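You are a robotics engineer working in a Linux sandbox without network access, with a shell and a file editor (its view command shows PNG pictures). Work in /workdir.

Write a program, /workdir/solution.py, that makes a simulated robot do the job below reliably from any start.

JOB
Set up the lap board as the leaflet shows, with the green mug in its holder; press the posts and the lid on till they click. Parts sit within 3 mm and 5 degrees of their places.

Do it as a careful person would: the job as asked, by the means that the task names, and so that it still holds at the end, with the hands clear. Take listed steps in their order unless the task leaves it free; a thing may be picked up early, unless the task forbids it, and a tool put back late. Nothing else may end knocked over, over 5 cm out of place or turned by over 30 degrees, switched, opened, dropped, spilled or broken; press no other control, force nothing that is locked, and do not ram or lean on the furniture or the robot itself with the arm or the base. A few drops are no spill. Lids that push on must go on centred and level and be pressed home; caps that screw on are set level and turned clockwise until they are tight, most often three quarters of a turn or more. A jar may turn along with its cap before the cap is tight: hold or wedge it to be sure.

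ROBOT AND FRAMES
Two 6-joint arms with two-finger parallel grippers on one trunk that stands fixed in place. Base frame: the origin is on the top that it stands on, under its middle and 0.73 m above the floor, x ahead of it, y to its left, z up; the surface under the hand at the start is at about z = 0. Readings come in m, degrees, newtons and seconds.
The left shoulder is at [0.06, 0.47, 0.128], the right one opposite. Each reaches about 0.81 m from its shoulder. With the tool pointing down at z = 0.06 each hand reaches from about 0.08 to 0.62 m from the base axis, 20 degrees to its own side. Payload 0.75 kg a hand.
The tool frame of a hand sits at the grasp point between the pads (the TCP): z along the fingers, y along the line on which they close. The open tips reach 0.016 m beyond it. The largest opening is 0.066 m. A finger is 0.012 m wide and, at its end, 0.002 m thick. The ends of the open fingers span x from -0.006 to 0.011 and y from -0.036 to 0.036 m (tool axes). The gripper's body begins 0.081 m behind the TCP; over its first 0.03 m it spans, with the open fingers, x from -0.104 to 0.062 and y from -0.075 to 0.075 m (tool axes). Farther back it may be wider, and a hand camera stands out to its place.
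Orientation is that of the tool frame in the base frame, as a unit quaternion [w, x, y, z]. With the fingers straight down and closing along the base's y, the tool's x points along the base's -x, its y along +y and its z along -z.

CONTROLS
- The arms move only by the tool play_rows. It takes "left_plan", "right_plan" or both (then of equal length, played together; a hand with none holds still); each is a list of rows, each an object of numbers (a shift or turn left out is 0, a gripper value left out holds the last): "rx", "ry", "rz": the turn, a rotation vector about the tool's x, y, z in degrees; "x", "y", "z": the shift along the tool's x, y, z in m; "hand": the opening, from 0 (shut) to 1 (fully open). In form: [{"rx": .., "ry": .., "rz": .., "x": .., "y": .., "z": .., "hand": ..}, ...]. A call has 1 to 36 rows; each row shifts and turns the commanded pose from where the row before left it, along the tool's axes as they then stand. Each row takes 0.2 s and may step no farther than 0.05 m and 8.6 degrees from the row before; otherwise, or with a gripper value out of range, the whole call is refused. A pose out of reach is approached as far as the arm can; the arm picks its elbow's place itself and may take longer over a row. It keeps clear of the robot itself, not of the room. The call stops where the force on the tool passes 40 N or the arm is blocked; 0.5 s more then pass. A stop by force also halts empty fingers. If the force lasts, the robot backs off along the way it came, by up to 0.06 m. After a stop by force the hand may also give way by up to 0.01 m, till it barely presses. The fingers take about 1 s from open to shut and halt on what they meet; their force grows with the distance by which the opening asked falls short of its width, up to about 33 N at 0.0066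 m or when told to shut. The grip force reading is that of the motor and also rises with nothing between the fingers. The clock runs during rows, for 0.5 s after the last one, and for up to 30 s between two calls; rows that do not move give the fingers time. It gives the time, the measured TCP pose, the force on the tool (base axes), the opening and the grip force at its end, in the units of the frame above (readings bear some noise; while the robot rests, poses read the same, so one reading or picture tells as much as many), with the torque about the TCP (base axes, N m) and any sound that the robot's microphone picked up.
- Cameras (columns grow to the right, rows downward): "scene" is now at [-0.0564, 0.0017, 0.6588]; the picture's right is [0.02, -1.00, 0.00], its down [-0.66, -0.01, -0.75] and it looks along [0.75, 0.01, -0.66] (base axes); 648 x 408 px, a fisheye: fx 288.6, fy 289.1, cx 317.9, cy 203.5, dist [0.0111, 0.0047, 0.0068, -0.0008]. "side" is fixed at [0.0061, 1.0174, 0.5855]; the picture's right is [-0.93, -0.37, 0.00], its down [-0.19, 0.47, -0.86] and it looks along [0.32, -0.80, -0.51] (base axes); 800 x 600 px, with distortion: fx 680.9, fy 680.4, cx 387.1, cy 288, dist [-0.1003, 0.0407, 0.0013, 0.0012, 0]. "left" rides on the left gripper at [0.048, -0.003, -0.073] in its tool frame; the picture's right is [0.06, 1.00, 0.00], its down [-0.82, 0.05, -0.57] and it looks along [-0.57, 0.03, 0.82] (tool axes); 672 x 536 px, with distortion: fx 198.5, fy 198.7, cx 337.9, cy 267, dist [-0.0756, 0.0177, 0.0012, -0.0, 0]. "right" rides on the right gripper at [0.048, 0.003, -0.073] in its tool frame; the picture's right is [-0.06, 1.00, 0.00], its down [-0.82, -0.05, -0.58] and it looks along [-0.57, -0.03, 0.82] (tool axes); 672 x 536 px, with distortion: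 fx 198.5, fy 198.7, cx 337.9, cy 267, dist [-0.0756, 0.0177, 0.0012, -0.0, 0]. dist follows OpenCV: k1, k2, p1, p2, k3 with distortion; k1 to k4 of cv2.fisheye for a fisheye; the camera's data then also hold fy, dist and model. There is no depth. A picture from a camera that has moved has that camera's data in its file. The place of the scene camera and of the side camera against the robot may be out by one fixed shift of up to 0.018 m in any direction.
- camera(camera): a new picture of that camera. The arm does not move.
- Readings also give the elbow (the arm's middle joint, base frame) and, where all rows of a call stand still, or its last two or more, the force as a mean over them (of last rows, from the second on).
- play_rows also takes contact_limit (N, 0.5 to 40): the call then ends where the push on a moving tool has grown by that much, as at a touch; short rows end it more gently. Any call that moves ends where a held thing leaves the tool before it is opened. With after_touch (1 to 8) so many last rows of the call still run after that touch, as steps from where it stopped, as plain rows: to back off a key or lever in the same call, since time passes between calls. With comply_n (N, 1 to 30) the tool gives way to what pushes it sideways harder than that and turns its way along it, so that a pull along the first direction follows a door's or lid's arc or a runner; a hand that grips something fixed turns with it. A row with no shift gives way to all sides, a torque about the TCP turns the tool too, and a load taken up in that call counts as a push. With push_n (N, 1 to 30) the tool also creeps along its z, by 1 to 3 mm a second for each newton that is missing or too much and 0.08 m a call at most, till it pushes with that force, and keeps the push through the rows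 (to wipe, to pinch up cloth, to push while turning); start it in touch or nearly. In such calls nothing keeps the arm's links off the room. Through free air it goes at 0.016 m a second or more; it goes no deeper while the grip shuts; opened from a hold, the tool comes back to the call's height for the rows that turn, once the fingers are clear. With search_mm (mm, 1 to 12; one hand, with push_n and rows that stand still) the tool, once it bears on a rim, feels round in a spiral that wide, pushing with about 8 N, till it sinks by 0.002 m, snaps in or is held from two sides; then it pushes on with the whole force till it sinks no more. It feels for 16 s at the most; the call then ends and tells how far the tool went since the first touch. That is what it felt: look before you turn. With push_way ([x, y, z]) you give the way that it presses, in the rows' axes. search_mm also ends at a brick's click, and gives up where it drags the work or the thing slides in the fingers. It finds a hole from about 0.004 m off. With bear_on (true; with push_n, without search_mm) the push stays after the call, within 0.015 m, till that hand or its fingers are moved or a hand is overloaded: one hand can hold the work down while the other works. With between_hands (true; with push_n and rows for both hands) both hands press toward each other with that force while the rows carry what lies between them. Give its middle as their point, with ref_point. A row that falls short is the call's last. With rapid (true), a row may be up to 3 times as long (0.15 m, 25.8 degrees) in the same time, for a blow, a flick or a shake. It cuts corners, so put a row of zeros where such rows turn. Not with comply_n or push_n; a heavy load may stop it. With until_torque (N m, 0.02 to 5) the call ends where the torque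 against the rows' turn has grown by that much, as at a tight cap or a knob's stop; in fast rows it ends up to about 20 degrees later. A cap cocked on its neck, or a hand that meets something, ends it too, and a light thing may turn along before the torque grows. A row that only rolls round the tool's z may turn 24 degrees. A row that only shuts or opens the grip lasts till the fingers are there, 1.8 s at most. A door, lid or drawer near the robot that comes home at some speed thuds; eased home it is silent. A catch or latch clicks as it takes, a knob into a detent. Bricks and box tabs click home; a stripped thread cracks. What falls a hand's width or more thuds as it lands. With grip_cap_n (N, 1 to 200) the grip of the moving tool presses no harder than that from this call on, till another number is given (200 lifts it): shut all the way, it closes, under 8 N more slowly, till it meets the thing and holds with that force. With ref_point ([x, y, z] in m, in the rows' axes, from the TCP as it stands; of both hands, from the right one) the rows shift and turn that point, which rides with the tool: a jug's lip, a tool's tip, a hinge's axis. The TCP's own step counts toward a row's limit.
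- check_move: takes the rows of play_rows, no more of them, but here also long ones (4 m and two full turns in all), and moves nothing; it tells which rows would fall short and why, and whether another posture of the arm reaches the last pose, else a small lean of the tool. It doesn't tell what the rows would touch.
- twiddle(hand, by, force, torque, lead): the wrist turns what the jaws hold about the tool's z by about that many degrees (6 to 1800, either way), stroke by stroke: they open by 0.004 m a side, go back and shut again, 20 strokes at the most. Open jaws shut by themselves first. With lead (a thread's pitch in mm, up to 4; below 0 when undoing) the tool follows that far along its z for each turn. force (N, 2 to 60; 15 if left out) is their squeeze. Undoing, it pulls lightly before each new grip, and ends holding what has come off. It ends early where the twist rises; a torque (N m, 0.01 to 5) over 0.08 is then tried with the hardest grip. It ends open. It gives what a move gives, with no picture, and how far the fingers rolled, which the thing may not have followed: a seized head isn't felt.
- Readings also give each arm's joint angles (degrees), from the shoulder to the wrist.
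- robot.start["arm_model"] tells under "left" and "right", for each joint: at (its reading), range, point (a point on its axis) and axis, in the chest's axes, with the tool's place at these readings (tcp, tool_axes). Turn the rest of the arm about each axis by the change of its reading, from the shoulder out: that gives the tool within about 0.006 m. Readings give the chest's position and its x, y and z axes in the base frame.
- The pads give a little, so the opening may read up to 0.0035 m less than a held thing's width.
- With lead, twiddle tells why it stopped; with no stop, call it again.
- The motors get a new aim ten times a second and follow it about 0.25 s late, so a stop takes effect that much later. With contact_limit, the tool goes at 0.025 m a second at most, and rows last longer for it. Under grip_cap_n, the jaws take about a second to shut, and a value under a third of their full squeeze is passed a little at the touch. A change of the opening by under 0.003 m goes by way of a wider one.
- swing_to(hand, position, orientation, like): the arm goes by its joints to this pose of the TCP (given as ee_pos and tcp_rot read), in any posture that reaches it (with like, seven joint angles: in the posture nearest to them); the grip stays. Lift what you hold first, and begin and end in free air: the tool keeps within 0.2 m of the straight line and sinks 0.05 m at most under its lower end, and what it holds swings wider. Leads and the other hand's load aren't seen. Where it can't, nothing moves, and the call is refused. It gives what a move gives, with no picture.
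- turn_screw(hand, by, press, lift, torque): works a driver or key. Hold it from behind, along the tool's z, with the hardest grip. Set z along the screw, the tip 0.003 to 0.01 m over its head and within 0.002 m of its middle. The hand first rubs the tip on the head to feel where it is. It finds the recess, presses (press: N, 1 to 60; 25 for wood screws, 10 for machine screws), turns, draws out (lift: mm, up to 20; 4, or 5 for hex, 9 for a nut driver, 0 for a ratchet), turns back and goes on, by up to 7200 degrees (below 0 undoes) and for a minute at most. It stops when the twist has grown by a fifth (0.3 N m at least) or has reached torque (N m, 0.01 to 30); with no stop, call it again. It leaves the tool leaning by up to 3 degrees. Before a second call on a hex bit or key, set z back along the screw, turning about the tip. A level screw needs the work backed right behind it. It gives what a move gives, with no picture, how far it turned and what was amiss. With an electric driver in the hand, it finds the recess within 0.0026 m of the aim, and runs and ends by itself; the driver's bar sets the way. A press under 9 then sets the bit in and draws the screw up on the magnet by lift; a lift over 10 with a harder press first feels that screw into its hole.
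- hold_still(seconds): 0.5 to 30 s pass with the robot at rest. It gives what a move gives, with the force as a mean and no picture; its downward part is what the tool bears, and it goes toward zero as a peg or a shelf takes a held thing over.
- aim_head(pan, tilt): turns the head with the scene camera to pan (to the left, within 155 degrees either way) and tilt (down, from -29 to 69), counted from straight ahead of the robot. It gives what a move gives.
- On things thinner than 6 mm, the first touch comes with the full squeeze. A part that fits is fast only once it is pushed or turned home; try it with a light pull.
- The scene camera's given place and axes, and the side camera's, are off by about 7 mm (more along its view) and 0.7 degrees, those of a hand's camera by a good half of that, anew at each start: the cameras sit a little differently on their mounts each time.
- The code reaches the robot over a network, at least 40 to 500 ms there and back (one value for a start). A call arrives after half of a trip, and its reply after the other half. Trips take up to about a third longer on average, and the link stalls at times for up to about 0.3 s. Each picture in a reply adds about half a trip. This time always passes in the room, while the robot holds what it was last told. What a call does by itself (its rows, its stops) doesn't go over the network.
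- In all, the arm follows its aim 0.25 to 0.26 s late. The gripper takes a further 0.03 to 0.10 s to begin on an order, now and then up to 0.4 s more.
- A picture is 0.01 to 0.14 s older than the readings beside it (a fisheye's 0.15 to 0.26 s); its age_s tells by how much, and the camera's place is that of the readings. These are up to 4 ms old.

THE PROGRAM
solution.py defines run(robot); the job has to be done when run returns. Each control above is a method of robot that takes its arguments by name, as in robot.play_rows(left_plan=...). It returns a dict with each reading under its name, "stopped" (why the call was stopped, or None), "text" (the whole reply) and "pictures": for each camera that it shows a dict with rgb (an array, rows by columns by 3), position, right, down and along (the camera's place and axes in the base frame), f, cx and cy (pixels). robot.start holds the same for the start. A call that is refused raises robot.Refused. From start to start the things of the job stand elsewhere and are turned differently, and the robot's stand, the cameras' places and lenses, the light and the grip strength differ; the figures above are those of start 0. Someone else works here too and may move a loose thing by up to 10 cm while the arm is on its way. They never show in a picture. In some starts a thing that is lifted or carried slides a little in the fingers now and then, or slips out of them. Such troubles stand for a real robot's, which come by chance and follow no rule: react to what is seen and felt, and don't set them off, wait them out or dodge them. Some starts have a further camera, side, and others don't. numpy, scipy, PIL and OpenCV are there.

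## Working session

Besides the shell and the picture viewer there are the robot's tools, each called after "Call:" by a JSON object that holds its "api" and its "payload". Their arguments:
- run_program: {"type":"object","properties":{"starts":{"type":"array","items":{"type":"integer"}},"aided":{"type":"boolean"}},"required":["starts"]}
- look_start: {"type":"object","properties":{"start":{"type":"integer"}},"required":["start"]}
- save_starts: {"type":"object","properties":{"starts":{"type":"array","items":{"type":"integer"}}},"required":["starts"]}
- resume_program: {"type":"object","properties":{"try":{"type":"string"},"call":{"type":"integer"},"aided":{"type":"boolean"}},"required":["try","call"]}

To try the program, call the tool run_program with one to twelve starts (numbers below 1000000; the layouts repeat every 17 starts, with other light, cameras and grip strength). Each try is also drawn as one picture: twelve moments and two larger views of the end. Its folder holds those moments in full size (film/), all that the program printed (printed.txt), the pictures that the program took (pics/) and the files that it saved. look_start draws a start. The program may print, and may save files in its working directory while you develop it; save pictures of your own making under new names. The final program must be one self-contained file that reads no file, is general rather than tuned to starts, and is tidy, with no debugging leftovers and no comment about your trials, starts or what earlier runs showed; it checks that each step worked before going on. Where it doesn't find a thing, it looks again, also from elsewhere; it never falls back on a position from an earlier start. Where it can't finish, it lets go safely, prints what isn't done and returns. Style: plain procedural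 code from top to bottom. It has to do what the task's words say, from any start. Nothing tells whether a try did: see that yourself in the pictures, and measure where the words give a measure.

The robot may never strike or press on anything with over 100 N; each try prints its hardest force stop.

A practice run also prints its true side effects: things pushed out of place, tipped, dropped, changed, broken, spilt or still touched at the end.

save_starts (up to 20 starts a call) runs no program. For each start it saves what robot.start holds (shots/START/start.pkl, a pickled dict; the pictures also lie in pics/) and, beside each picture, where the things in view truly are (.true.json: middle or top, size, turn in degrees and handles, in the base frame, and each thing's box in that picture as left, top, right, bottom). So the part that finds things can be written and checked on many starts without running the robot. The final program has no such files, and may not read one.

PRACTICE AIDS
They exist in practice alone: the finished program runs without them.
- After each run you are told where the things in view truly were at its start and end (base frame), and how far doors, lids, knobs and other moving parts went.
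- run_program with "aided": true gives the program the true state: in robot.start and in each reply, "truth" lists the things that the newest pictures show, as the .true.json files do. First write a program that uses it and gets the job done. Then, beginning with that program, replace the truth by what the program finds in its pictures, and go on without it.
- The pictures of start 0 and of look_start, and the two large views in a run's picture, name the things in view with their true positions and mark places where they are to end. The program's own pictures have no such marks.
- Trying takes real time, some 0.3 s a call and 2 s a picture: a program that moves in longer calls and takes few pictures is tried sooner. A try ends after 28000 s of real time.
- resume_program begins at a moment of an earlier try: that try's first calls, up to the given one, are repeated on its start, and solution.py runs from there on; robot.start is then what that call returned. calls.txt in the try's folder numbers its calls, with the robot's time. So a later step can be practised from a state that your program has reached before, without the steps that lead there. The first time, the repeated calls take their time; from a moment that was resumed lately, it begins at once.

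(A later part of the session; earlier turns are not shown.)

```bash
cd /workdir && cat src/h_work.py
```

```text
# ---------------------------------------------------------------- handling the parts

def holding(arm):
    return 0.7 < arm.opening < PARTS[arm.held.name].width + 6


def measure_hold(w, arm, view, doubt=0.05):
    """Measures how the part sits in the fingers. A picture tells little about its distance from the camera,
    so that is trusted to within doubt, unless the part is seen to have slid."""
    thing, T, pinch = arm.held, tool(arm) @ arm.hold, tool(arm) @ pose(*PINCH)
    sight, wobble = pinch @ pose(ry=-28), np.array(PARTS[thing.name].wobble)
    fit = kept = fit_thing(w, view, thing, T, sight, [2, 2, doubt, *wobble], 13)
    slid = fit_thing(w, view, thing, T, pinch, [3, 2, 3, *wobble], 13)
    if beats(slid, kept, 0.075) or abs(unpose(inv(sight) @ kept.T @ inv(T) @ sight)[0]) > 1.5:
        fit = slid
    if min(fit.share, kept.share) < 0.75:
        guesses = [*pinch @ pose(z=4, ry=[0, -12, 12, -28, 28]) @ inv(pinch) @ T, *pose(z=[-12, -20, 20]) @ T]
        others = [fit_thing(w, view, thing, guess, pinch, [6, 4, 6, *2 * wobble], 24) for guess in guesses]
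        fit = max([fit] + [other for other in others if beats(other, kept, 0.14)], key=score)
    if fit.share < 0.45 or not holding(arm):
        raise Trouble('the %s is not in the fingers as it should be' % thing.name)
    thing.T, arm.hold = fit.T, inv(tool(arm)) @ fit.T


def approach(w, arm, thing, goal):
    """Brings the open hand over a part, following it if it is moved, and gives a grip that suits its goal."""
    opening = pick_opening(thing, thing.T)
    set_fingers(w, arm, opening)
    for _ in range(4):
        grip, before = plan_move(w, arm, thing, thing.T, goal)[1], thing.T
        if grip is None:
            break
        travel(w, arm, solve_joints(arm, pose(z=pick_rise(thing)) @ way_in(thing, thing.T) @ grip))
        view = look(w, arm)
        for other in w.things:
            if other is not thing and not other.on and apart(other.T, thing.T) < 180:
                track(w, view, other, doubt=8)
        T = locate(w, view, thing, apply(grip, PINCH), 0.6)
        if T is None:
            thing.T, thing.missed = NOWHERE, before
            raise Trouble('the %s is not where it was' % thing.name)
        thing.T = T
        track(w, view, thing, apply(grip, PINCH))
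        change = unpose(inv(before @ grip) @ T @ grip)
        if (norm(change[:3]) < 15 and norm(change[3:]) < 12
                and effort(w, arm, T @ grip[None], pick_rise(thing), opening, thing, 8 * fallen(T))[0] < np.inf):
            return grip
    raise Trouble('the %s arm cannot get at the %s' % (arm.name, thing.name))


def is_fast(w, arm):
    """Tells whether the hand holds a post that has caught on a stud, so that the board follows a light pull."""
    board, foot = named(w, 'board'), pose(*(tool(arm) @ arm.hold)[:3, 3])
    if arm.held.name != 'post' or min(apart(board.T @ pose(*stud), foot) for stud in STUDS) > 8:
        return False
    glide(w, arm, pose(z=12) @ tool(arm), 5, False)
    arm.held.T = tool(arm) @ arm.hold
    fit = fit_thing(w, look(w, arm), board, pose(z=6) @ board.T, foot, [3, 3, 10, 3, 3, 2], 24)
    came_along = (fit.T @ inv(board.T) @ foot - foot)[2, 3]
    fast = came_along > (arm.held.T - foot)[2, 3] - 4
    if fast:
        glide(w, arm, pose(z=-came_along) @ tool(arm), 5, False)
    return fast


def pick(w, arm, thing, goal):
    """Grips a part and lifts it. A post that turns out to be home already is let go again."""
    part = PARTS[thing.name]
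    grip = approach(w, arm, thing, goal)
    heights = apply(thing.T, thing.kind.shape.corners)[:, 2]
    tips = apply(thing.T @ grip, fingers(part.width).corners)[:, 2].min()
    grip = inv(thing.T) @ pose(z=np.clip(heights.min() + 0.5 - tips, 0, 4)) @ thing.T @ grip
    above = min(heights.max() - apply(thing.T @ grip, PINCH)[0, 2] + 12, pick_rise(thing))
    ready = way_in(thing, thing.T)
    ready = pose(z=above * (ready is thing.T)) @ ready @ grip
    glide(w, arm, ready)
    settle(w, arm, ready, PINCH, np.clip((arm.opening - part.width) / 8, 1, 2))
    glide(w, arm, thing.T @ grip)
    if not track(w, look(w, arm), thing, apply(grip, PINCH)):
        raise Trouble('the %s is not between the fingers' % thing.name)
    settle(w, arm, thing.T @ grip, PINCH, 1.1)
    arm.held, arm.hold = thing, inv(tool(arm)) @ thing.T
    for other in w.things:
        other.goal = goal if other is thing else NOWHERE
    set_fingers(w, arm, 0)
    if not holding(arm):
        raise Trouble('the fingers missed the %s' % thing.name)
    if is_fast(w, arm):
        release(w, arm)
    else:
        height = max(pick_rise(thing), (part.depth + 20) * (apart(thing.T, goal) < 15))
        glide(w, arm, pose(z=height) @ tool(arm), 8)
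        measure_hold(w, arm, look(w, arm), 0.3)


def push_home(w, arm, T, click):
    """Presses on the held part at the tool pose T: lightly, then harder up to the force click until it clicks."""
    foot = arm.hold[:3, 3]
    press(w, arm, T, foot, [1, 3])
    for force in range(10, click + 1, 4):
        if not w.clicked:
            press(w, arm, T, foot, [force - 2, force])
    if click:
        press(w, arm, tool(arm), foot, [8, 5, 3])
    press(w, arm, tool(arm), foot, [0])


def seat(w, arm, goal, depth, click):
    """Lowers the held part by depth to the pose goal, unless it is held up, and tells whether it is home."""
    T = goal @ inv(arm.hold)
    w.clicked = False
    for height in range(depth - 8, 8, -25):
        glide(w, arm, pose(z=height) @ T, 7, False)
        if tool(arm)[2, 3] > T[2, 3] + height + 4.5:
            press(w, arm, pose(z=height) @ T, PINCH, [2, 4])
        if tool(arm)[2, 3] > T[2, 3] + height + 4.5:
            return False
    glide(w, arm, T, 7, False)
    push_home(w, arm, T, click)
    if click:
        return w.clicked or is_fast(w, arm)
    return (tool(arm) @ arm.hold)[2, 3] < goal[2, 3] + max(4.5, depth / 8)


def centre(w, arm, base, spot):
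    """Evens out the play of the held part in its place, holding it just off the bottom."""
    height = (tool(arm) @ arm.hold)[2, 3] + 1.5
    for _ in range(3):
        view = look(w, arm)
        measure_hold(w, arm, view)
        track_base(w, view, base, spot[:3, 3])
        goal = base.T @ spot
        if apart(arm.held.T, goal) < PARTS[arm.held.name].play:
            return
        settle(w, arm, pose(z=height - goal[2, 3]) @ goal @ inv(arm.hold), arm.hold[:3, 3], 0.8)


def release(w, arm):
    thing = arm.held
    thing.T = tool(arm) @ arm.hold
    set_fingers(w, arm, PARTS[thing.name].release)
    arm.held = None
    glide(w, arm, pose(z=pick_rise(thing) - 10) @ tool(arm), 8)


def measure_swing(w, arm, base):
    """Measures with the scene camera how a long part, whose foot the hand can't see, hangs over its base."""
    view = look(w)
    fit = fit_thing(w, view, base, base.T, base.T, [5, 5, 1, 0.1, 0.1, 0.1], 5)
    if fit.share > 0.7 and fit.count > 20:
        view.T = pose(*(base.T - fit.T)[:3, 3]) @ view.T
        fit = fit_thing(w, view, arm.held, arm.held.T, tool(arm) @ pose(*PINCH), [1, 0.1, 1, 0.03, 4, 0.03], 10)
        if fit.share > 0.7 and fit.count > 20:
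            foot = (inv(tool(arm)) @ fit.T)[:3, 3]
            swing = np.degrees(np.cross(unit(arm.hold[:3, 3] - PINCH), unit(foot - PINCH))[1])
            arm.hold = pose(*PINCH, ry=swing) @ pose(*-PINCH) @ arm.hold


def line_up(w, arm, base, spot, depth):
    """Brings the held part just over a spot on a base, unless it slides in by itself.
    Gives its goal, or None if it has turned in the fingers."""
    frame = base or Record(T=pose())
    planned, mouth = frame.T @ spot @ inv(arm.hold), spot[:3, 3] + [0, 0, depth]
    blind = base and not in_sight(arm, arm.hold)
    back = solve_joints(arm, pose(*-140 * unit(planned[:2, 2]), depth + 20) @ planned)
    if blind and leeway(arm, back) > 0 and clearance(w, arm, back, arm.opening, arm.held, load_of(arm)) > 10:
        travel(w, arm, back)
        track_base(w, look(w, arm), base, mouth)
    travel(w, arm, solve_joints(arm, pose(z=depth + 20) @ planned))
    for height, tolerance in ((7, 2), (4, 0.7)):
        view = look(w, arm)
        measure_hold(w, arm, view)
        if blind:
            measure_swing(w, arm, base)
        elif base:
            track_base(w, view, base, mouth)
        if norm((arm.held.T - frame.T @ spot)[:3, 3]) < min(depth - 4, 4):
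            return arm.held.T
        T = frame.T @ spot @ inv(arm.hold)
        if norm(unpose(inv(planned) @ T)[3:]) > 4:
            return None
        settle(w, arm, pose(z=depth + height) @ T, arm.hold[:3, 3], tolerance)
    return frame.T @ spot


def place(w, arm, base, spot, depth):
    """Sets the held part on a spot on a base (None: the table) and lets go. Where it doesn't go in, it is tried
    again, and then a little to each side. Gives the spot, turned as the part came to sit."""
    thing, part = arm.held, PARTS[arm.held.name]
    spots = spot @ symmetries(thing)
    for attempt, aside in enumerate([(0, 0), (0, 0), (0, 0), (2, 0), (-2, 0), (0, 2), (0, -2)]):
        poses = (base.T if base else pose()) @ spots @ inv(arm.hold)
        costs = effort(w, arm, poses, depth + 20, part.release, thing, slack=3)
        costs += norm(unpose(inv(tool(arm)) @ poses)[:, 3:], axis=1) / 10 * bool(attempt)
        if costs.min() == np.inf:
            break
        spot = spots[costs.argmin()]
        goal = line_up(w, arm, base, spot @ pose(*aside), depth)
        if goal is None:
            continue
        if seat(w, arm, goal, depth, part.click if base else 0):
            if base and part.play:
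                centre(w, arm, base, spot)
            release(w, arm)
            return spot
        glide(w, arm, pose(z=depth + 20) @ goal @ inv(arm.hold), 8)
    raise Trouble('the %s does not go into its place' % thing.name)


def inspect(w, arm, thing, base, spot):
    """Checks that a part which has been let go sits in its place."""
    view, top = look(w, arm), pose(z=0.8 * thing.kind.bulk[:, 6].max())
    track_base(w, view, base, spot[:3, 3])
    goal = base.T @ spot
    fit = fit_thing(w, view, thing, goal, goal @ top, [3, 3, 0.4, 0.5, 0.5, 3], 10)
    x, y, z, rx, ry, rz = unpose(inv(goal @ top) @ fit.T @ top)
    misfit = np.array([np.hypot(x, y), abs(z), norm([rx, ry, rz * bool(thing.kind.period)])])
    _say('   misfit', thing.name, misfit.round(1))  #dbg
    limits = [2.6, 3.5, 4] if PARTS[thing.name].play else [5, 4, 4.5]
    if (misfit > limits).any() or fit.count > 25 and fit.share < 0.5 or fit.glint < -4:
        raise Trouble('the %s does not sit well' % thing.name)
    thing.T = goal @ pose(x, y)


def resting_places(w, thing, lying):
    """Where a part can stand or lie for a while: a base, a spot on it, the depth to go in, and the pose there."""
    if thing.name == 'straw' and not lying:
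        return [(named(w, 'block'), IN_BLOCK, 40, named(w, 'block').T @ IN_BLOCK)]
    x, y = np.reshape(np.meshgrid(range(60, 541, 60), range(-510, 511, 60)), (2, -1, 1))
    spots = (pose(x, y) @ np.reshape(stances(thing.kind, lying)[:36:4], (-1, 4, 4))).reshape(-1, 4, 4)
    points = apply(spots, thing.kind.skin) * [1, 1, 0] + [0, 0, 5]
    gaps = [box_gaps(apply(inv(other.T), points), other.kind.bulk) for other in w.things if other is not thing]
    gaps = np.min(gaps + [box_gaps(points, FIXTURES) - 20, points[..., 0] + 30], (0, 2))
    return [(None, spot, 0, spot) for spot in sorted(spots[gaps > 25], key=lambda spot: apart(spot, thing.T))]


def relay(w, thing, goal, limit):
    """Moves a part to where it can be gripped better for its goal, if that costs less than limit.
    A fallen part may have to be laid down another way before it can be stood up."""
    best, stands, least = None, [], least_effort(w, thing, thing.T)
    for *place_there, T in resting_places(w, thing, False) + resting_places(w, thing, True):
        if limit <= least or fallen(T) and (limit < least + 80 or not fallen(thing.T)):
            break
        ends = [(goal, 0)] + sorted(stands, key=lambda stand: apart(stand[0], T) + stand[1])[:int(fallen(T))]
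        onward = min(least_cost(w, thing, T, end) + rest for end, rest in ends)
        if not fallen(T):
            stands.append((T, onward + 5))
        for arm in w.arms if onward < limit else []:
            cost = plan_move(w, arm, thing, thing.T, T)[0] + onward + 5 * fallen(T)
            if cost < limit:
                limit, best = cost, (arm, T, place_there)
    if best:
        arm, T, place_there = best
        pick(w, arm, thing, T)
        if arm.held:
            place(w, arm, *place_there)
    return bool(best)


def do_step(w, step):
    """Takes the handiest part for a step to its place, or first to where it is handier."""
    for thing in w.things:
        if thing.T is NOWHERE and (thing.name == step.name or step.tries < 3):
            hunt(w, thing)
    part = PARTS[step.name]
    base = named(w, part.base)
    goal = base.T @ step.spot
    loose = [thing for thing in w.things if thing.name == step.name and not thing.on]
    for thing in loose:
        if thing.name == 'straw' and fallen(thing.T):
            ends = thing.T.copy(), end_for_end(thing, thing.T)
            costs = [min(least_cost(w, thing, T, goal), least_effort(w, thing, T) + 100) for T in ends]
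            thing.T = ends[int(costs[1] + 20 < costs[0])]
    loose = [thing for thing in loose if apart(thing.T, goal) < 70] or loose
    options = [(plan_move(w, arm, thing, thing.T, goal)[0], arm, thing) for thing in loose for arm in w.arms]
    cost, arm, thing = min(options, key=lambda option: option[0])
    if cost < 40 or not relay(w, thing, goal, cost - 15):
        pick(w, arm, thing, goal)
        spot = place(w, arm, base, step.spot, part.depth) if arm.held else step.spot
        if part.click:
            thing.T = base.T @ spot
        else:
            inspect(w, arm, thing, base, spot)
        step.thing, thing.on = thing, base
        for arm in w.arms:
            arm.failures = []


def clear_hand(w, arm):
    """After a trouble: sets down what the hand still holds, opens it and takes it away."""
    read(w, w.robot.hold_still(seconds=1))
    if arm.held and not holding(arm):
        set_fingers(w, arm, max(PARTS[arm.held.name].release, arm.opening + 8))
        arm.held.T, arm.held = NOWHERE, None
    if arm.held and is_fast(w, arm):
        release(w, arm)
    if tool(arm)[2, 3] < 280:
        rise(w, arm, 60 + (PARTS[arm.held.name].depth if arm.held else 0))
    if arm.held:
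        thing, grips = arm.held, symmetries(arm.held) @ inv(arm.hold)
        places = resting_places(w, thing, False) + resting_places(w, thing, True)
        costs = [effort(w, arm, T @ grips, depth + 20, PARTS[thing.name].opening, thing).min()
                 + apart(T, tool(arm)) / 150 - 50 * T[2, 2] for _, _, depth, T in places]
        if min(costs, default=np.inf) == np.inf:
            raise Trouble('there is no place to set the %s down' % thing.name)
        place(w, arm, *places[np.argmin(costs)][:3])
    park(w, arm)


def let_go(w, arm):
    """As the last resort: lowers what the hand holds until it touches, opens the hand and lifts it."""
    if arm.held:
        down = dict(zip('xyz', (-0.012 * tool(arm)[2, :3]).tolist()))
        with suppress(Trouble):
            send(w, arm, [down] * 36, contact_limit=10)
        set_fingers(w, arm, arm.opening + 12)
        arm.held.T, arm.held = NOWHERE, None
        guess_command(arm)
    rise(w, arm, 80)


def recover(w):
    """Gets both hands empty and clear, by the gentlest means that works."""
    for arm in w.arms:
        arm.failures.append(joints(arm))
        for remedy in (clear_hand, clear_hand, let_go):
            try:
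                remedy(w, arm)
                break
            except (Trouble, w.robot.Refused) as trouble:
                print('Trouble:', trouble)


# ---------------------------------------------------------------- the job

def wake(robot):
    """What the program knows at the start: its arms, and things that it has yet to find."""
    w = Record(robot=robot, clicked=False, scene_error=pose(), calibrated=False,
               things=[Record(name=name, kind=KINDS[name], T=NOWHERE, goal=NOWHERE, missed=NOWHERE, on=None)
                       for name in [*KINDS, 'post', 'post']],
               arms=[Record(name=name, stand=pose(), offsets=np.zeros(6), bias=np.zeros(6), held=None, failures=[])
                     for name in SIDES])
    read(w, robot.start)
    for arm in w.arms:
        arm.given_mount = arm.mount = inv(tool(arm)) @ camera_pose(robot.start['pictures'][arm.name])
        guess_command(arm)
    robot.aim_head(pan=0, tilt=58)
    return w


def run(robot):
    w = wake(robot)
    places = ([('pad', HOLDER)] + [('post', stud) for stud in STUDS]
              + [('ring', HOLDER), ('mug', HOLDER), ('lid', (0, 0)), ('straw', (0, 0)),
                 ('cup', CUP_RIM), ('bowl', BOWL_RIM), ('spoon', SLOT)])
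    todo = steps = [Record(name=name, spot=pose(*at, PARTS[name].seat), thing=None, tries=0) for name, at in places]
    while todo and todo[0].tries < 10:
        todo[0].tries += 1
        try:
            for arm in w.arms:
                if not w.calibrated:
                    rise(w, arm, max(310 - tool(arm)[2, 3], 0))
                park(w, arm)
            survey(w)
            todo = [step for step in steps if not (step.thing and step.thing.on)]
            if not w.calibrated:
                calibrate(w)
                far = [norm((named(w, 'board').T @ step.spot)[:3, 3] - shoulder(w.arms[0])) for step in steps[1:4]]
                steps[1:4] = [steps[1 + i] for i in np.argsort(far)[::-1]]
            elif todo:
                do_step(w, todo[0])
        except (Trouble, robot.Refused) as trouble:
            print('Trouble:', trouble)
            recover(w)
    print('Not done: ' + ', '.join(step.name for step in todo) if todo else 'The lap board is set up.')
```

```bash
cd /workdir && cat src/e_plan.py
```

```text
# ---------------------------------------------------------------- planning

def grips(height, tilts, radius=0, lean=0, bearings=(0,), along=0):
    """Tool poses in a part's frame that pinch it across its middle or, with a radius, across its wall."""
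    return np.array([pose(rz=bearing) @ pose(along, radius, height, rx=-lean) @ pose(rz=flip) @ pose(ry=180 - tilt)
                     @ pose(*-PINCH) for bearing in bearings for flip in (0, 180)[:2 if radius or along else 1]
                     for tilt in range(-tilts, tilts + 1, 5)])


def part(grips, width, opening, depth, base='board', seat=TOP, click=0, play=0, wobble=(1, 6, 1)):
    """How a part is handled: its grips and their width, the opening to come with, how deep it goes in, what it
    is set on and how high, the hardest push (N) for its click, how far off the middle it may be let go where
    nothing centres it, and how far it may turn in the fingers."""
    release = max(width + 10, 21)
    return Record(**locals())


PARTS = dict(
    pad=part(grips(10, 30), 58, 66, 5, play=2),
    post=part(grips(38, 130), 20, 44, 12, click=22),
    ring=part(grips(8, 35, 42.6, bearings=(35, 60, 85)), 9, 30, 22, seat=76, wobble=(4, 4, 4)),
    mug=part(grips(110, 45, 39, 4), 3, 24, 64, seat=29, play=1.2, wobble=(4, 4, 6)),
    lid=part(grips(19, 40), 24, 46, 8, 'mug', 118, click=30),
    straw=part(grips(172, 110), 8, 34, 145, 'lid', -114),
    cup=part(grips(26, 140), 39, 60, 9, play=2),
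    bowl=part(grips(31, 35, 51, 15), 3, 24, 8, play=1.3, wobble=(4, 4, 6)),
    spoon=part(np.vstack([grips(17, 60, along=x) for x in (-20, 10, 25, 39)] + [grips(12, 60, along=64)]),
               26, 38, 8, play=1.3))

PARKED = np.array([0, -30, 90, 0, 108, 0.])


def box_gaps(points, boxes):
    """How far points lie outside the nearest of some rounded boxes."""
    gaps = np.inf
    for x, y, a, b, radius, foot, top in boxes:
        along, across = abs(points[..., 0] - x) - a, abs(points[..., 1] - y) - b
        aside = np.hypot(np.maximum(along, 0), np.maximum(across, 0)) - radius
        over = np.maximum(points[..., 2] - top, foot - points[..., 2])
        gaps = np.minimum(gaps, np.hypot(np.maximum(aside, 0), np.maximum(over, 0))
                          + np.minimum(np.maximum(aside, over), 0))
    return gaps


def room(w, middles, radii, but, ease):
    """The least gap between some balls and everything but one thing. Gaps under fingertips count ease times."""
    ease = np.where(radii < 4, ease, 1)
    gaps = box_gaps(middles, np.vstack([FIXTURES, BEYOND])) - radii
    gaps = np.minimum(gaps, (middles[..., 2] - radii) * ease)
    for thing in w.things:
        if thing is not but:
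            gap = box_gaps(apply(inv(thing.T), middles), thing.kind.bulk) - radii
            gaps = np.minimum(gaps, gap * ease if thing.name == 'board' else gap)
    return gaps.min(-1)


def clearance(w, arm, q, opening, but=None, load=None, ease=1):
    """The least gap around the arm at joint angles q, with the points of its load in the tool's frame."""
    middles, radii = arm_balls(arm, np.stack([q, q - arm.offsets]), opening)
    (middles, as_read), radii = middles[..., :-3, :], radii[:-3]
    allowed = (box_gaps(apply(inv(arm.stand), as_read), KEEP_OUT) - radii).min(-1)
    if load is not None:
        middles = np.concatenate([middles, apply(tool(arm, q), load)], -2)
        radii = np.r_[radii, np.full(len(load), 4)]
    return np.minimum(room(w, middles, radii, but, ease), 2 * allowed + 2)


def load_of(arm):
    return apply(arm.hold, arm.held.kind.skin) if arm.held else None


def effort(w, arm, poses, rise, opening, but, slack=0):
    """How awkward it is to come down by rise on each of some tool poses; infinite where it can't be done.
    A lying straw is so thin that the fingertips must be let go down to the table."""
    heights = np.linspace(7 * (but.name == 'straw'), rise, 3)
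    q = np.stack([solve_joints(arm, pose(z=z) @ poses) for z in heights], -2)
    spare = leeway(arm, q).min(-1) + min(slack, 3)
    able = (spare > 0) & (np.ptp(q, axis=-2).max(-1) < 70) & (abs(q[..., 0, 0]) < 125)
    able &= norm(apply(poses, [0, 0, -HAND])[..., 0, :2] - shoulder(arm)[:2], axis=-1) > 105
    cost = np.full(able.shape, np.inf)
    if able.any():
        gap = clearance(w, arm, q[able], opening, but, ease=5).min(-1) + slack
        q, tilt = q[able][:, 0], angle(poses[able][:, :3, 2], [0, 0, -1])
        cost[able] = (np.where(gap > 2, (18 / np.maximum(gap, 2)) ** 2, np.inf) + 6 / (spare[able] + 1.5)
                      + (q[:, 3] / 70) ** 2 + (q[:, 5] / 200) ** 2 + (tilt / 25) ** 2
                      + sum(6 * ramp(norm(q - failed, axis=1), 40, 10) for failed in arm.failures))
    return cost


def symmetries(thing):
    return pose(rz=np.arange(0, 360, thing.kind.period or 10))


def fallen(T):
    return T[2, 2] < 0.7


def pick_opening(thing, T):
    """A fallen part may lie close to others, and a touch can't tip it."""
    return PARTS[thing.name].release if fallen(T) else PARTS[thing.name].opening


def way_in(thing, T):
    """The pose of a part, drawn out to where the hand comes down for it: before the mouth of a fallen mug."""
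    return T @ pose(z=30) if thing.name == 'mug' and fallen(T) else T


def pick_rise(thing):
    return 70 if thing.name in ('post', 'straw') else 50


def in_sight(arm, hold):
    """Tells whether the hand camera sees the foot of a part that is held in this way."""
    return angle(unit(apply(inv(arm.mount) @ hold, [0, 0, -10])[..., 0, :]), [0, 0, 1]) < 54


def pick_effort(w, arm, thing, T, held):
    """How awkward some grips are on a part at the pose T.
    When a fallen part can't be had otherwise, the fingers may wedge in beside it."""
    slack = 4 * np.clip(len(arm.failures) - 1, 0, 2) * (T is thing.T and fallen(T))
    return np.max([effort(w, arm, each @ held, pick_rise(thing), pick_opening(thing, T), thing, slack)
                   for each in np.unique([T, way_in(thing, T)], axis=0)], 0)


def least_effort(w, thing, T):
    held = symmetries(thing)[:, None] @ PARTS[thing.name].grips
    return min(pick_effort(w, arm, thing, T, held).min() for arm in w.arms)


def plan_move(w, arm, thing, start, goal):
    """The cost of moving a part with this arm, and the tool's pose on the part for it."""
    part = PARTS[thing.name]
    held = symmetries(thing)[:, None] @ part.grips
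    placing = effort(w, arm, goal @ held, part.depth + 20, part.release, thing).min(0)
    held, placing = held[:, placing < np.inf], placing[placing < np.inf]
    if not len(placing):
        return np.inf, None
    aslant = abs(start @ held)[..., 2, 1] - abs(held[..., 2, 1]) > 0.15
    lever = norm(apply(held, PINCH)[..., 0, :2], axis=-1)
    skewed = (abs(inv(held)[..., 1, 3]) > 20) & (abs(held[..., 2, 0]) > 0.53)
    cost = (pick_effort(w, arm, thing, start, held) + placing + 50 * aslant + 40 * skewed
            + 8 * ~in_sight(arm, inv(held)) + (lever / 35) ** 4 + (held[..., 2, 0] > 0.05))
    return cost.min(), held[np.unravel_index(cost.argmin(), cost.shape)] if cost.min() < np.inf else None


def least_cost(w, thing, start, goal):
    return min(plan_move(w, arm, thing, start, goal)[0] for arm in w.arms)


def raised(arm, q, rise):
    """Joint angles with the tool that much higher, drawn in and tipped as far as the arm needs."""
    T = pose(z=rise) @ tool(arm, q)
    wrist = apply(T, [0, 0, -HAND])[0] - shoulder(arm)
    most = np.sqrt(max(595 ** 2 - wrist[2] ** 2, 200 ** 2))
    T[:2, 3] -= unit(wrist[:2]) * (norm(wrist[:2]) - np.clip(norm(wrist[:2]), 140, most))
    return np.clip(solve_joints(arm, T), LOWEST + arm.offsets, HIGHEST + arm.offsets)


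def between(arm, a, b, step):
    """Joint angles from a (left out) to b, by which the tool moves step mm, or a fifth as many degrees, at most."""
    way = tool(arm, np.linspace(a, b, 9))
    changes = unpose(inv(way[:-1]) @ way[1:]).reshape(8, 2, 3)
    length = max((norm(changes, axis=-1) * [8, 44]).max(), abs(b - a).max() * 5)
    return np.linspace(a, b, int(length / step) + 2)[1:]


def plan_path(w, arm, goal):
    """The corners of a clear way to the joint angles goal."""
    start, load = joints(arm), load_of(arm)
    ends = []
    for q in (start, goal):
        ends += [q] + [raised(arm, q, rise) for rise in (35, 70, 120, 190)] + [np.r_[q[0], PARKED[1:5], q[5]]]
    ends = np.array(ends)
    here, there = clearance(w, arm, ends[[0, 6]], arm.opening, arm.held, load)
    allowed = min(8, here - 2, max(there - 2, -3))
    costs = np.zeros((12, 12))
    for i, j in zip(*np.triu_indices(12, 1)):
        if i < 6 <= j or i in (0, 6):
            way = between(arm, ends[i], ends[j], 25)
            gaps = clearance(w, arm, way, arm.opening, arm.held, load)
            costs[i, j] = 6 + len(way) + (np.maximum(35 - gaps, 0) ** 2).sum() / 30 if gaps.min() > allowed else np.inf
    total = costs[0, :6, None] + costs[:6, 6:] + costs[6, 6:]
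    if total.min() == np.inf:
        raise Trouble('there is no clear way for the %s arm' % arm.name)
    i, j = np.unravel_index(total.argmin(), total.shape)
    return [ends[k] for k in dict.fromkeys([i, 6 + j, 6]) if k]
```

```bash
cd /workdir && cat src/d_vision.py
```

```text
# ---------------------------------------------------------------- pictures

TABLE = np.stack(np.meshgrid(np.arange(-50., 710, 4), np.arange(-640., 641, 4), 0.), -1).reshape(-1, 3)


def project(view, points):
    """The pixels of points that are given in the camera's frame."""
    lens, k = view.lens, view.lens['dist']
    x, y, z = np.moveaxis(points, -1, 0)
    if lens['model'] == 'fisheye':
        r = np.hypot(x, y) + 1e-9
        t = np.arctan2(r, z)
        scale = t * np.polyval([k[3], k[2], k[1], k[0], 1], t * t) / r
        u, v = x * scale, y * scale
    else:
        x, y = x / np.maximum(z, 0.1), y / np.maximum(z, 0.1)
        r2 = np.minimum(x * x + y * y, 9)
        scale = np.polyval([k[4], k[1], k[0], 1], r2) + 2 * (k[2] * y + k[3] * x) * (r2 < 9)
        u, v = x * scale + k[3] * r2, y * scale + k[2] * r2
    return np.stack([u * lens['f'] + lens['cx'], v * lens['fy'] + lens['cy']], -1)


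def in_picture(view, pixels):
    return ((pixels > 6) & (pixels < np.array(view.image.shape[1::-1]) - 7)).all(-1)


def nearest(view, pixels):
    """Rows and columns for indexing a picture."""
    whole = np.clip(pixels + 0.5, 0, np.array(view.image.shape[1::-1]) - 1).astype(int)
    return whole[..., 1], whole[..., 0]


def paint(view, mask, points):
    """Marks the pixels that the hull of some points in the room covers."""
    points = apply(inv(view.T), points)
    pixels = project(view, points[unit(points)[:, 2] > 0.25])
    if len(pixels) > 2:
        cv2.fillConvexPoly(mask, cv2.convexHull(np.round(pixels).astype(np.int32)), 1)


def balanced(rgb, first):
    """A picture with its brightness and colour cast evened out. The cast is followed from the robot's black parts
    to the greys in the same camera's first picture, and on to the greys in this one."""
    first, now = (np.vstack([each[::4, ::4].reshape(-1, 3), PALETTE]) for each in (first, rgb))
    cast = unit(np.median(unit(first[(first.min(1) > 15) & (first.max(1) < 60)]), 0))
    for pixels, tolerance in ((first, 0.1), (first, 0.05), (now, 0.07), (now, 0.04)):
        pixels = pixels[(pixels.min(1) > 60) & (pixels.max(1) < 245)]
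        off = norm(unit(pixels) - cast, axis=1)
        greys = pixels[off <= max(tolerance, off.min())]
        cast = unit(np.median(unit(greys), 0))
    return np.float32(rgb * unit(PALETTE[0]) / cast * 130 / np.clip(np.percentile(greys.mean(1), 35), 95, 170))


def make_view(picture, first, T, balls, arm):
    """Rates each pixel of a picture for each colour and masks the robot."""
    image = balanced(picture['rgb'], first['rgb'])
    hue, saturation, value = cv2.split(cv2.cvtColor(image, cv2.COLOR_RGB2HSV))
    like = np.ones((len(RGB),) + hue.shape, np.float32)
    like[COLOUR.black] = ramp(value, 85, 50)
    like[COLOUR.white] = ramp(value, 90, 200) * ramp(saturation, 0.33, 0.15)
    for name, (middle, tolerance, least, most) in HUES.items():
        like[getattr(COLOUR, name)] = (ramp(abs((hue - middle + 180) % 360 - 180), 1.6 * tolerance, tolerance)
                                       * ramp(saturation, least - 0.06, least + 0.06)
                                       * ramp(saturation, most + 0.08, most) * ramp(value, 25, 45))
    view = Record(lens=picture, T=T, image=image, like=like, arm=arm, robot=np.zeros(hue.shape, np.uint8))
    globe = unit(np.array(list(np.ndindex(3, 3, 3))) - 1.)
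    for middle, radius in zip(*balls):
        paint(view, view.robot, middle + globe * (radius + 12))
    for x, y, a, b, radius, foot, top in FIXTURES[:-1]:
        paint(view, view.robot, swept('', [(radius, foot), (radius, top)], (x, y), (a, b), 16)[1].reshape(-1, 3))
    return view


def facing(shape, T):
    """A mesh in the camera's frame: corners, faces, their normals, and planes (below 0: facing the camera)."""
    corners = apply(T, shape.corners)
    quads = corners[shape.faces]
    normals = np.cross(quads[:, 2] - quads[:, 0], quads[:, 3] - quads[:, 1])
    return corners, quads, normals, dot(normals, quads.mean(1))


def cast_rays(rays, bodies):
    """How far each ray goes, the colour that it meets, and on which of the bodies."""
    depth, colour, owner = np.full(len(rays), 9000.), np.zeros(len(rays), int), np.full(len(rays), -1)
    for body, (shape, T) in enumerate(bodies):
        ways = unit(apply(T, shape.corners))
        middle = unit(ways.mean(0))
        cone = (ways @ middle).min()
        near = np.flatnonzero(rays @ middle >= (cone if cone > 0.1 else -1))
        if not len(near):
            continue
        _, quads, normals, planes = facing(shape, T)
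        front = np.flatnonzero(planes < -1e-6)
        sides = np.cross(quads[front], np.roll(quads[front], -1, 1))
        i, j = np.nonzero((rays[near] @ sides[:, 1].T <= 0) & (rays[near] @ sides[:, 3].T <= 0))
        inside = (dot(rays[near[i], None], sides[j, ::2]) <= 1e-9).all(1)
        i, j = near[i[inside]], front[j[inside]]
        far = planes[j] / np.minimum(dot(rays[i], normals[j]), -1e-9)
        np.minimum.at(depth, i, far)
        first = far <= depth[i]
        colour[i[first]], owner[i[first]] = shape.colours[j[first]], body
    return depth, colour, owner


def outline(view, bodies):
    """Points on the first body's visible outline: where on the body, which way is out, and the colours in and out."""
    shape, T = bodies[0]
    focal = view.lens['f']
    corners, quads, _, planes = facing(shape, T)
    shown = ((planes < -1e-6) & (shape.colours != COLOUR.unseen))[shape.edges[:, 2:]]
    edges = np.vstack([shape.edges[shown[:, 0] & ~shown[:, 1]][:, :3],
                       shape.edges[shown[:, 1] & ~shown[:, 0]][:, [0, 1, 3]]])
    lengths = norm(unit(corners[edges[:, 0]]) - unit(corners[edges[:, 1]]), axis=1) * focal
    ends = np.cumsum(lengths)
    marks = np.arange(0.5, lengths.sum(), np.clip(lengths.sum() / 200, 1.5, 4))
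    which = np.searchsorted(ends, marks)
    a, b = corners[edges[which, 0]], corners[edges[which, 1]]
    share = (ends[which] - marks) / lengths[which]
    weight_a, weight_b = share * norm(b, axis=1), (1 - share) * norm(a, axis=1)
    points = (a * weight_a[:, None] + b * weight_b[:, None]) / (weight_a + weight_b)[:, None]
    out = unit(np.cross(a, b))
    out *= -np.sign(dot(out, quads[edges[which, 2]].mean(1)))[:, None]
    pixels = project(view, points)
    rays = np.vstack([unit(points) + out * step / focal for step in (-0.7, 1.2, 3)])
    depth, colour, owner = (found.reshape(3, -1) for found in cast_rays(rays, bodies))
    own = shape.colours[edges[which, 2]]
    ways = unit(project(view, points + 0.1 * unit(b - a)) - pixels)[:, ::-1] * [1, -1]
    ways *= np.sign(dot(ways, project(view, points + 0.1 * out) - pixels))[:, None]
    seen = (in_picture(view, pixels) & (points[:, 2] > 10) & (view.robot[nearest(view, pixels)] == 0)
            & (owner[0] == 0) & (colour[0] == own) & (colour[1] != own) & (colour[2] == colour[1])
            & (depth[1:] > norm(points, axis=1) - 4).all(0))
    return apply(inv(T), points)[seen], ways[seen], own[seen], colour[1, seen]


def cut_across(view, pixels, ways, steps):
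    """The lines that go by some steps along a way from each pixel, and the picture's colours on them."""
    lines = pixels[:, None] + steps[:, None] * ways[:, None]
    aside = ways[:, None, ::-1] * [1, -1]
    return lines, sum(cv2.remap(view.image, (lines + k * aside).astype(np.float32), None, cv2.INTER_LINEAR,
                                borderMode=cv2.BORDER_REPLICATE) for k in (-1, 0, 1)) / 3


def find_edges(view, pixels, ways, inner, outer, reach):
    """How far out from each pixel the picture has an edge between the two colours, and how much that counts."""
    steps = np.arange(-reach - 3, reach + 3.1, 0.5)
    lines, colours = cut_across(view, pixels, ways, steps)
    by_light = (inner <= COLOUR.black) | (outer == COLOUR.black)
    contrast = unit(np.where(by_light[:, None], PALETTE[inner] - PALETTE[outer],
                             unit(PALETTE[inner]) - unit(PALETTE[outer])))
    level = dot(colours, contrast[:, None])
    fall = np.where(by_light[:, None], (level[:, 4:-6] - level[:, 6:-4]) / 2, level[:, 3:-7] - level[:, 7:-3])
    like = view.like[(inner[:, None],) + nearest(view, lines)]
    fitting = ramp(np.maximum(like[:, :-10], like[:, 3:-7]), 0, 0.4) * (1 - 0.7 * like[:, 10:] * ~by_light[:, None])
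    # Steel mirrors any colour, and black plastic that is seen at a glance mirrors some of what lies behind it.
    steel, black, value = inner == COLOUR.steel, inner == COLOUR.black, colours.max(-1) + 1
    fall[steel] = 0.35 * norm(colours[steel, 4:-6] - colours[steel, 6:-4], axis=-1)
    fitting[black] = np.maximum(fitting, ramp(value[:, :-10] / value[:, 10:], 0.85, 0.55))[black]
    merit = (fall * fitting)[:, 1:-1] * (fall[:, 1:-1] >= fall[:, :-2]) * (fall[:, 1:-1] > fall[:, 2:])
    steps, each = steps[6:-6], np.arange(len(pixels))
    best = np.argmax(np.sqrt(np.maximum(merit, 0)) * np.exp(-0.5 * (steps / reach) ** 2), 1)
    near = colours[each[:, None], best[:, None] + np.arange(1, 12)]
    change = dot(near[:, :-2] - near[:, 2:], unit(near[:, 2] - near[:, 8])[:, None])
    peak = change.max(1)
    change = np.maximum(change - 0.45 * peak[:, None], 0)
    shift = steps[best] + change @ np.arange(-2, 2.1, 0.5) / (change.sum(1) + 1e-9)
    return shift, (merit[each, best] > 3.2) * np.clip(peak / 45, 0.3, 1) * np.where(steel, 0.1, 1)


def fit_outline(view, shape, T, others, about, spread, reach):
    """Moves a mesh from pose T until its outline lies on the picture's edges. spread tells how far it may
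    shift and turn in the frame about, and reach how many pixels off the edges may lie at first.
    The fit tells the count of outline points in sight, the share of them that lie on edges, and by its glint
    how clearly the steel shows; that is below 0 if the picture is blank where the steel should be."""
    to_camera = inv(view.T)
    others = [(other, to_camera @ at) for other, at in others]
    before, after = to_camera @ about, inv(about) @ T
    prior = np.diag(1 / np.r_[spread, 0.2] ** 2)
    x = np.zeros(7)
    for reach in [r for r in (60, 45, 32, 24, 18, 13, 10, 7, 5, 4, 3, 2, 2) if r <= reach]:
        points, ways, inner, outer = outline(view, [(shape, before @ pose(*x[:6]) @ after)] + others)
        if len(points) < 12:
            return Record(T=T, share=0, count=0, score=0, glint=0)
        nudged = x[:6] + 0.01 * np.vstack([np.zeros(6), np.eye(6)])
        pixels = project(view, apply(before @ pose(*nudged.T) @ after, points))
        shift, weight = find_edges(view, pixels[0], ways, inner, outer, reach)
        slopes = np.c_[dot(pixels[1:] - pixels[0], ways).T / 0.01, np.ones(len(points))]
        miss = shift - x[6]
        for _ in range(6):
            trust = weight / (1 + (miss / (reach / 4)) ** 2) / (0.4 + reach / 5) ** 2
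            firmness = slopes.T @ (slopes * trust[:, None]) + prior
            step = np.linalg.solve(firmness, slopes.T @ (trust * (shift - x[6])) - prior @ x)
            miss = shift - x[6] - slopes @ step
        x += step
    worth = np.where(inner == COLOUR.steel, 0.15, 1)
    met, count = worth @ ((weight > 0) & (abs(miss) < 1.2)), worth.sum()
    colours = cut_across(view, pixels[0], ways, np.arange(-3.5, 3.6, 0.5))[1]
    glints = ramp(norm(colours[:, 4:] - colours[:, :-4], axis=-1).max(1), 6, 20) - 0.5
    view.shown = pixels[0], weight, miss  #dbg
    return Record(T=about @ pose(*x[:6]) @ after, share=met / count, count=count, score=met / (count + 8),
                  glint=glints[inner == COLOUR.steel].sum(), firmness=firmness)


def score(fit):
    return fit.score


def beats(fit, other, margin):
    """Tells whether a fit is clearly better than another, and not just because less of its outline shows."""
    return fit.share > other.share + margin and fit.share * fit.count > other.share * other.count


def stances(kind, lying):
    """The ways in which a thing can rest on a level surface at the origin."""
    if lying:
        tips = [(tip, yaw) for tip in kind.lying for yaw in range(0, 360 if tip < 180 else 1, 10)]
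    else:
        tips = [(0, yaw) for yaw in range(0, kind.period or 1, 10)]
    turned = [pose(rz=yaw) @ pose(ry=tip) for tip, yaw in tips]
    return [pose(z=-apply(T, kind.shape.corners)[:, 2].min() * lying) @ T for T in turned]


def sightings(view, kind, poses, spots, taken):
    """Puts each of the poses on each of the spots, and gives those, best first, that have most of the
    thing's colour inside its outline and least around it. Pixels that are taken count for neither."""
    like = view.like[kind.colour] * (taken == 0)
    compass = unit(np.array([(np.cos(a), np.sin(a)) for a in np.radians(range(0, 360, 30))]))
    scores, found = [], []
    for T in poses:
        marks = apply(T, kind.marks)
        chosen = spots - marks.mean(0) * [1, 1, 0]
        pixels = project(view, apply(inv(view.T), chosen + marks[0]))
        chosen = chosen[in_picture(view, pixels) & (like[nearest(view, pixels)] > 0.45)]
        chosen = np.random.default_rng(0).permutation(chosen)[:30000 // len(poses)]
        pixels = project(view, apply(inv(view.T), chosen[:, None] + marks))
        hull = np.take_along_axis(pixels, (pixels @ compass.T).argmax(1)[..., None], 1)
        hull += 3.5 * compass + 0.08 * (hull - hull.mean(1, keepdims=True))
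        around = np.hstack([hull + share * (np.roll(hull, 1, 1) - hull) for share in (0, 0.33, 0.67)])
        lengths = np.tile(norm(np.roll(hull, 1, 1) - hull, axis=-1), 3)
        pixels += 1.2 * unit(pixels.mean(1, keepdims=True) - pixels)
        scores.append(like[nearest(view, pixels)].mean(1) - dot(like[nearest(view, around)], lengths) / lengths.sum(1))
        found.append(np.tile(T, (len(chosen), 1, 1)))
        found[-1][:, :3, 3] += chosen
    scores, found = np.concatenate(scores), np.concatenate(found)
    places = apply(found, kind.marks[:4])
    best = []
    while len(best) < 8 and len(scores) and scores.max() > 0.12:
        best.append(found[scores.argmax()])
        scores[norm(places - places[scores.argmax()], axis=-1).max(1) < 0.25 * norm(np.ptp(kind.marks, axis=0))] = 0
    return best
```

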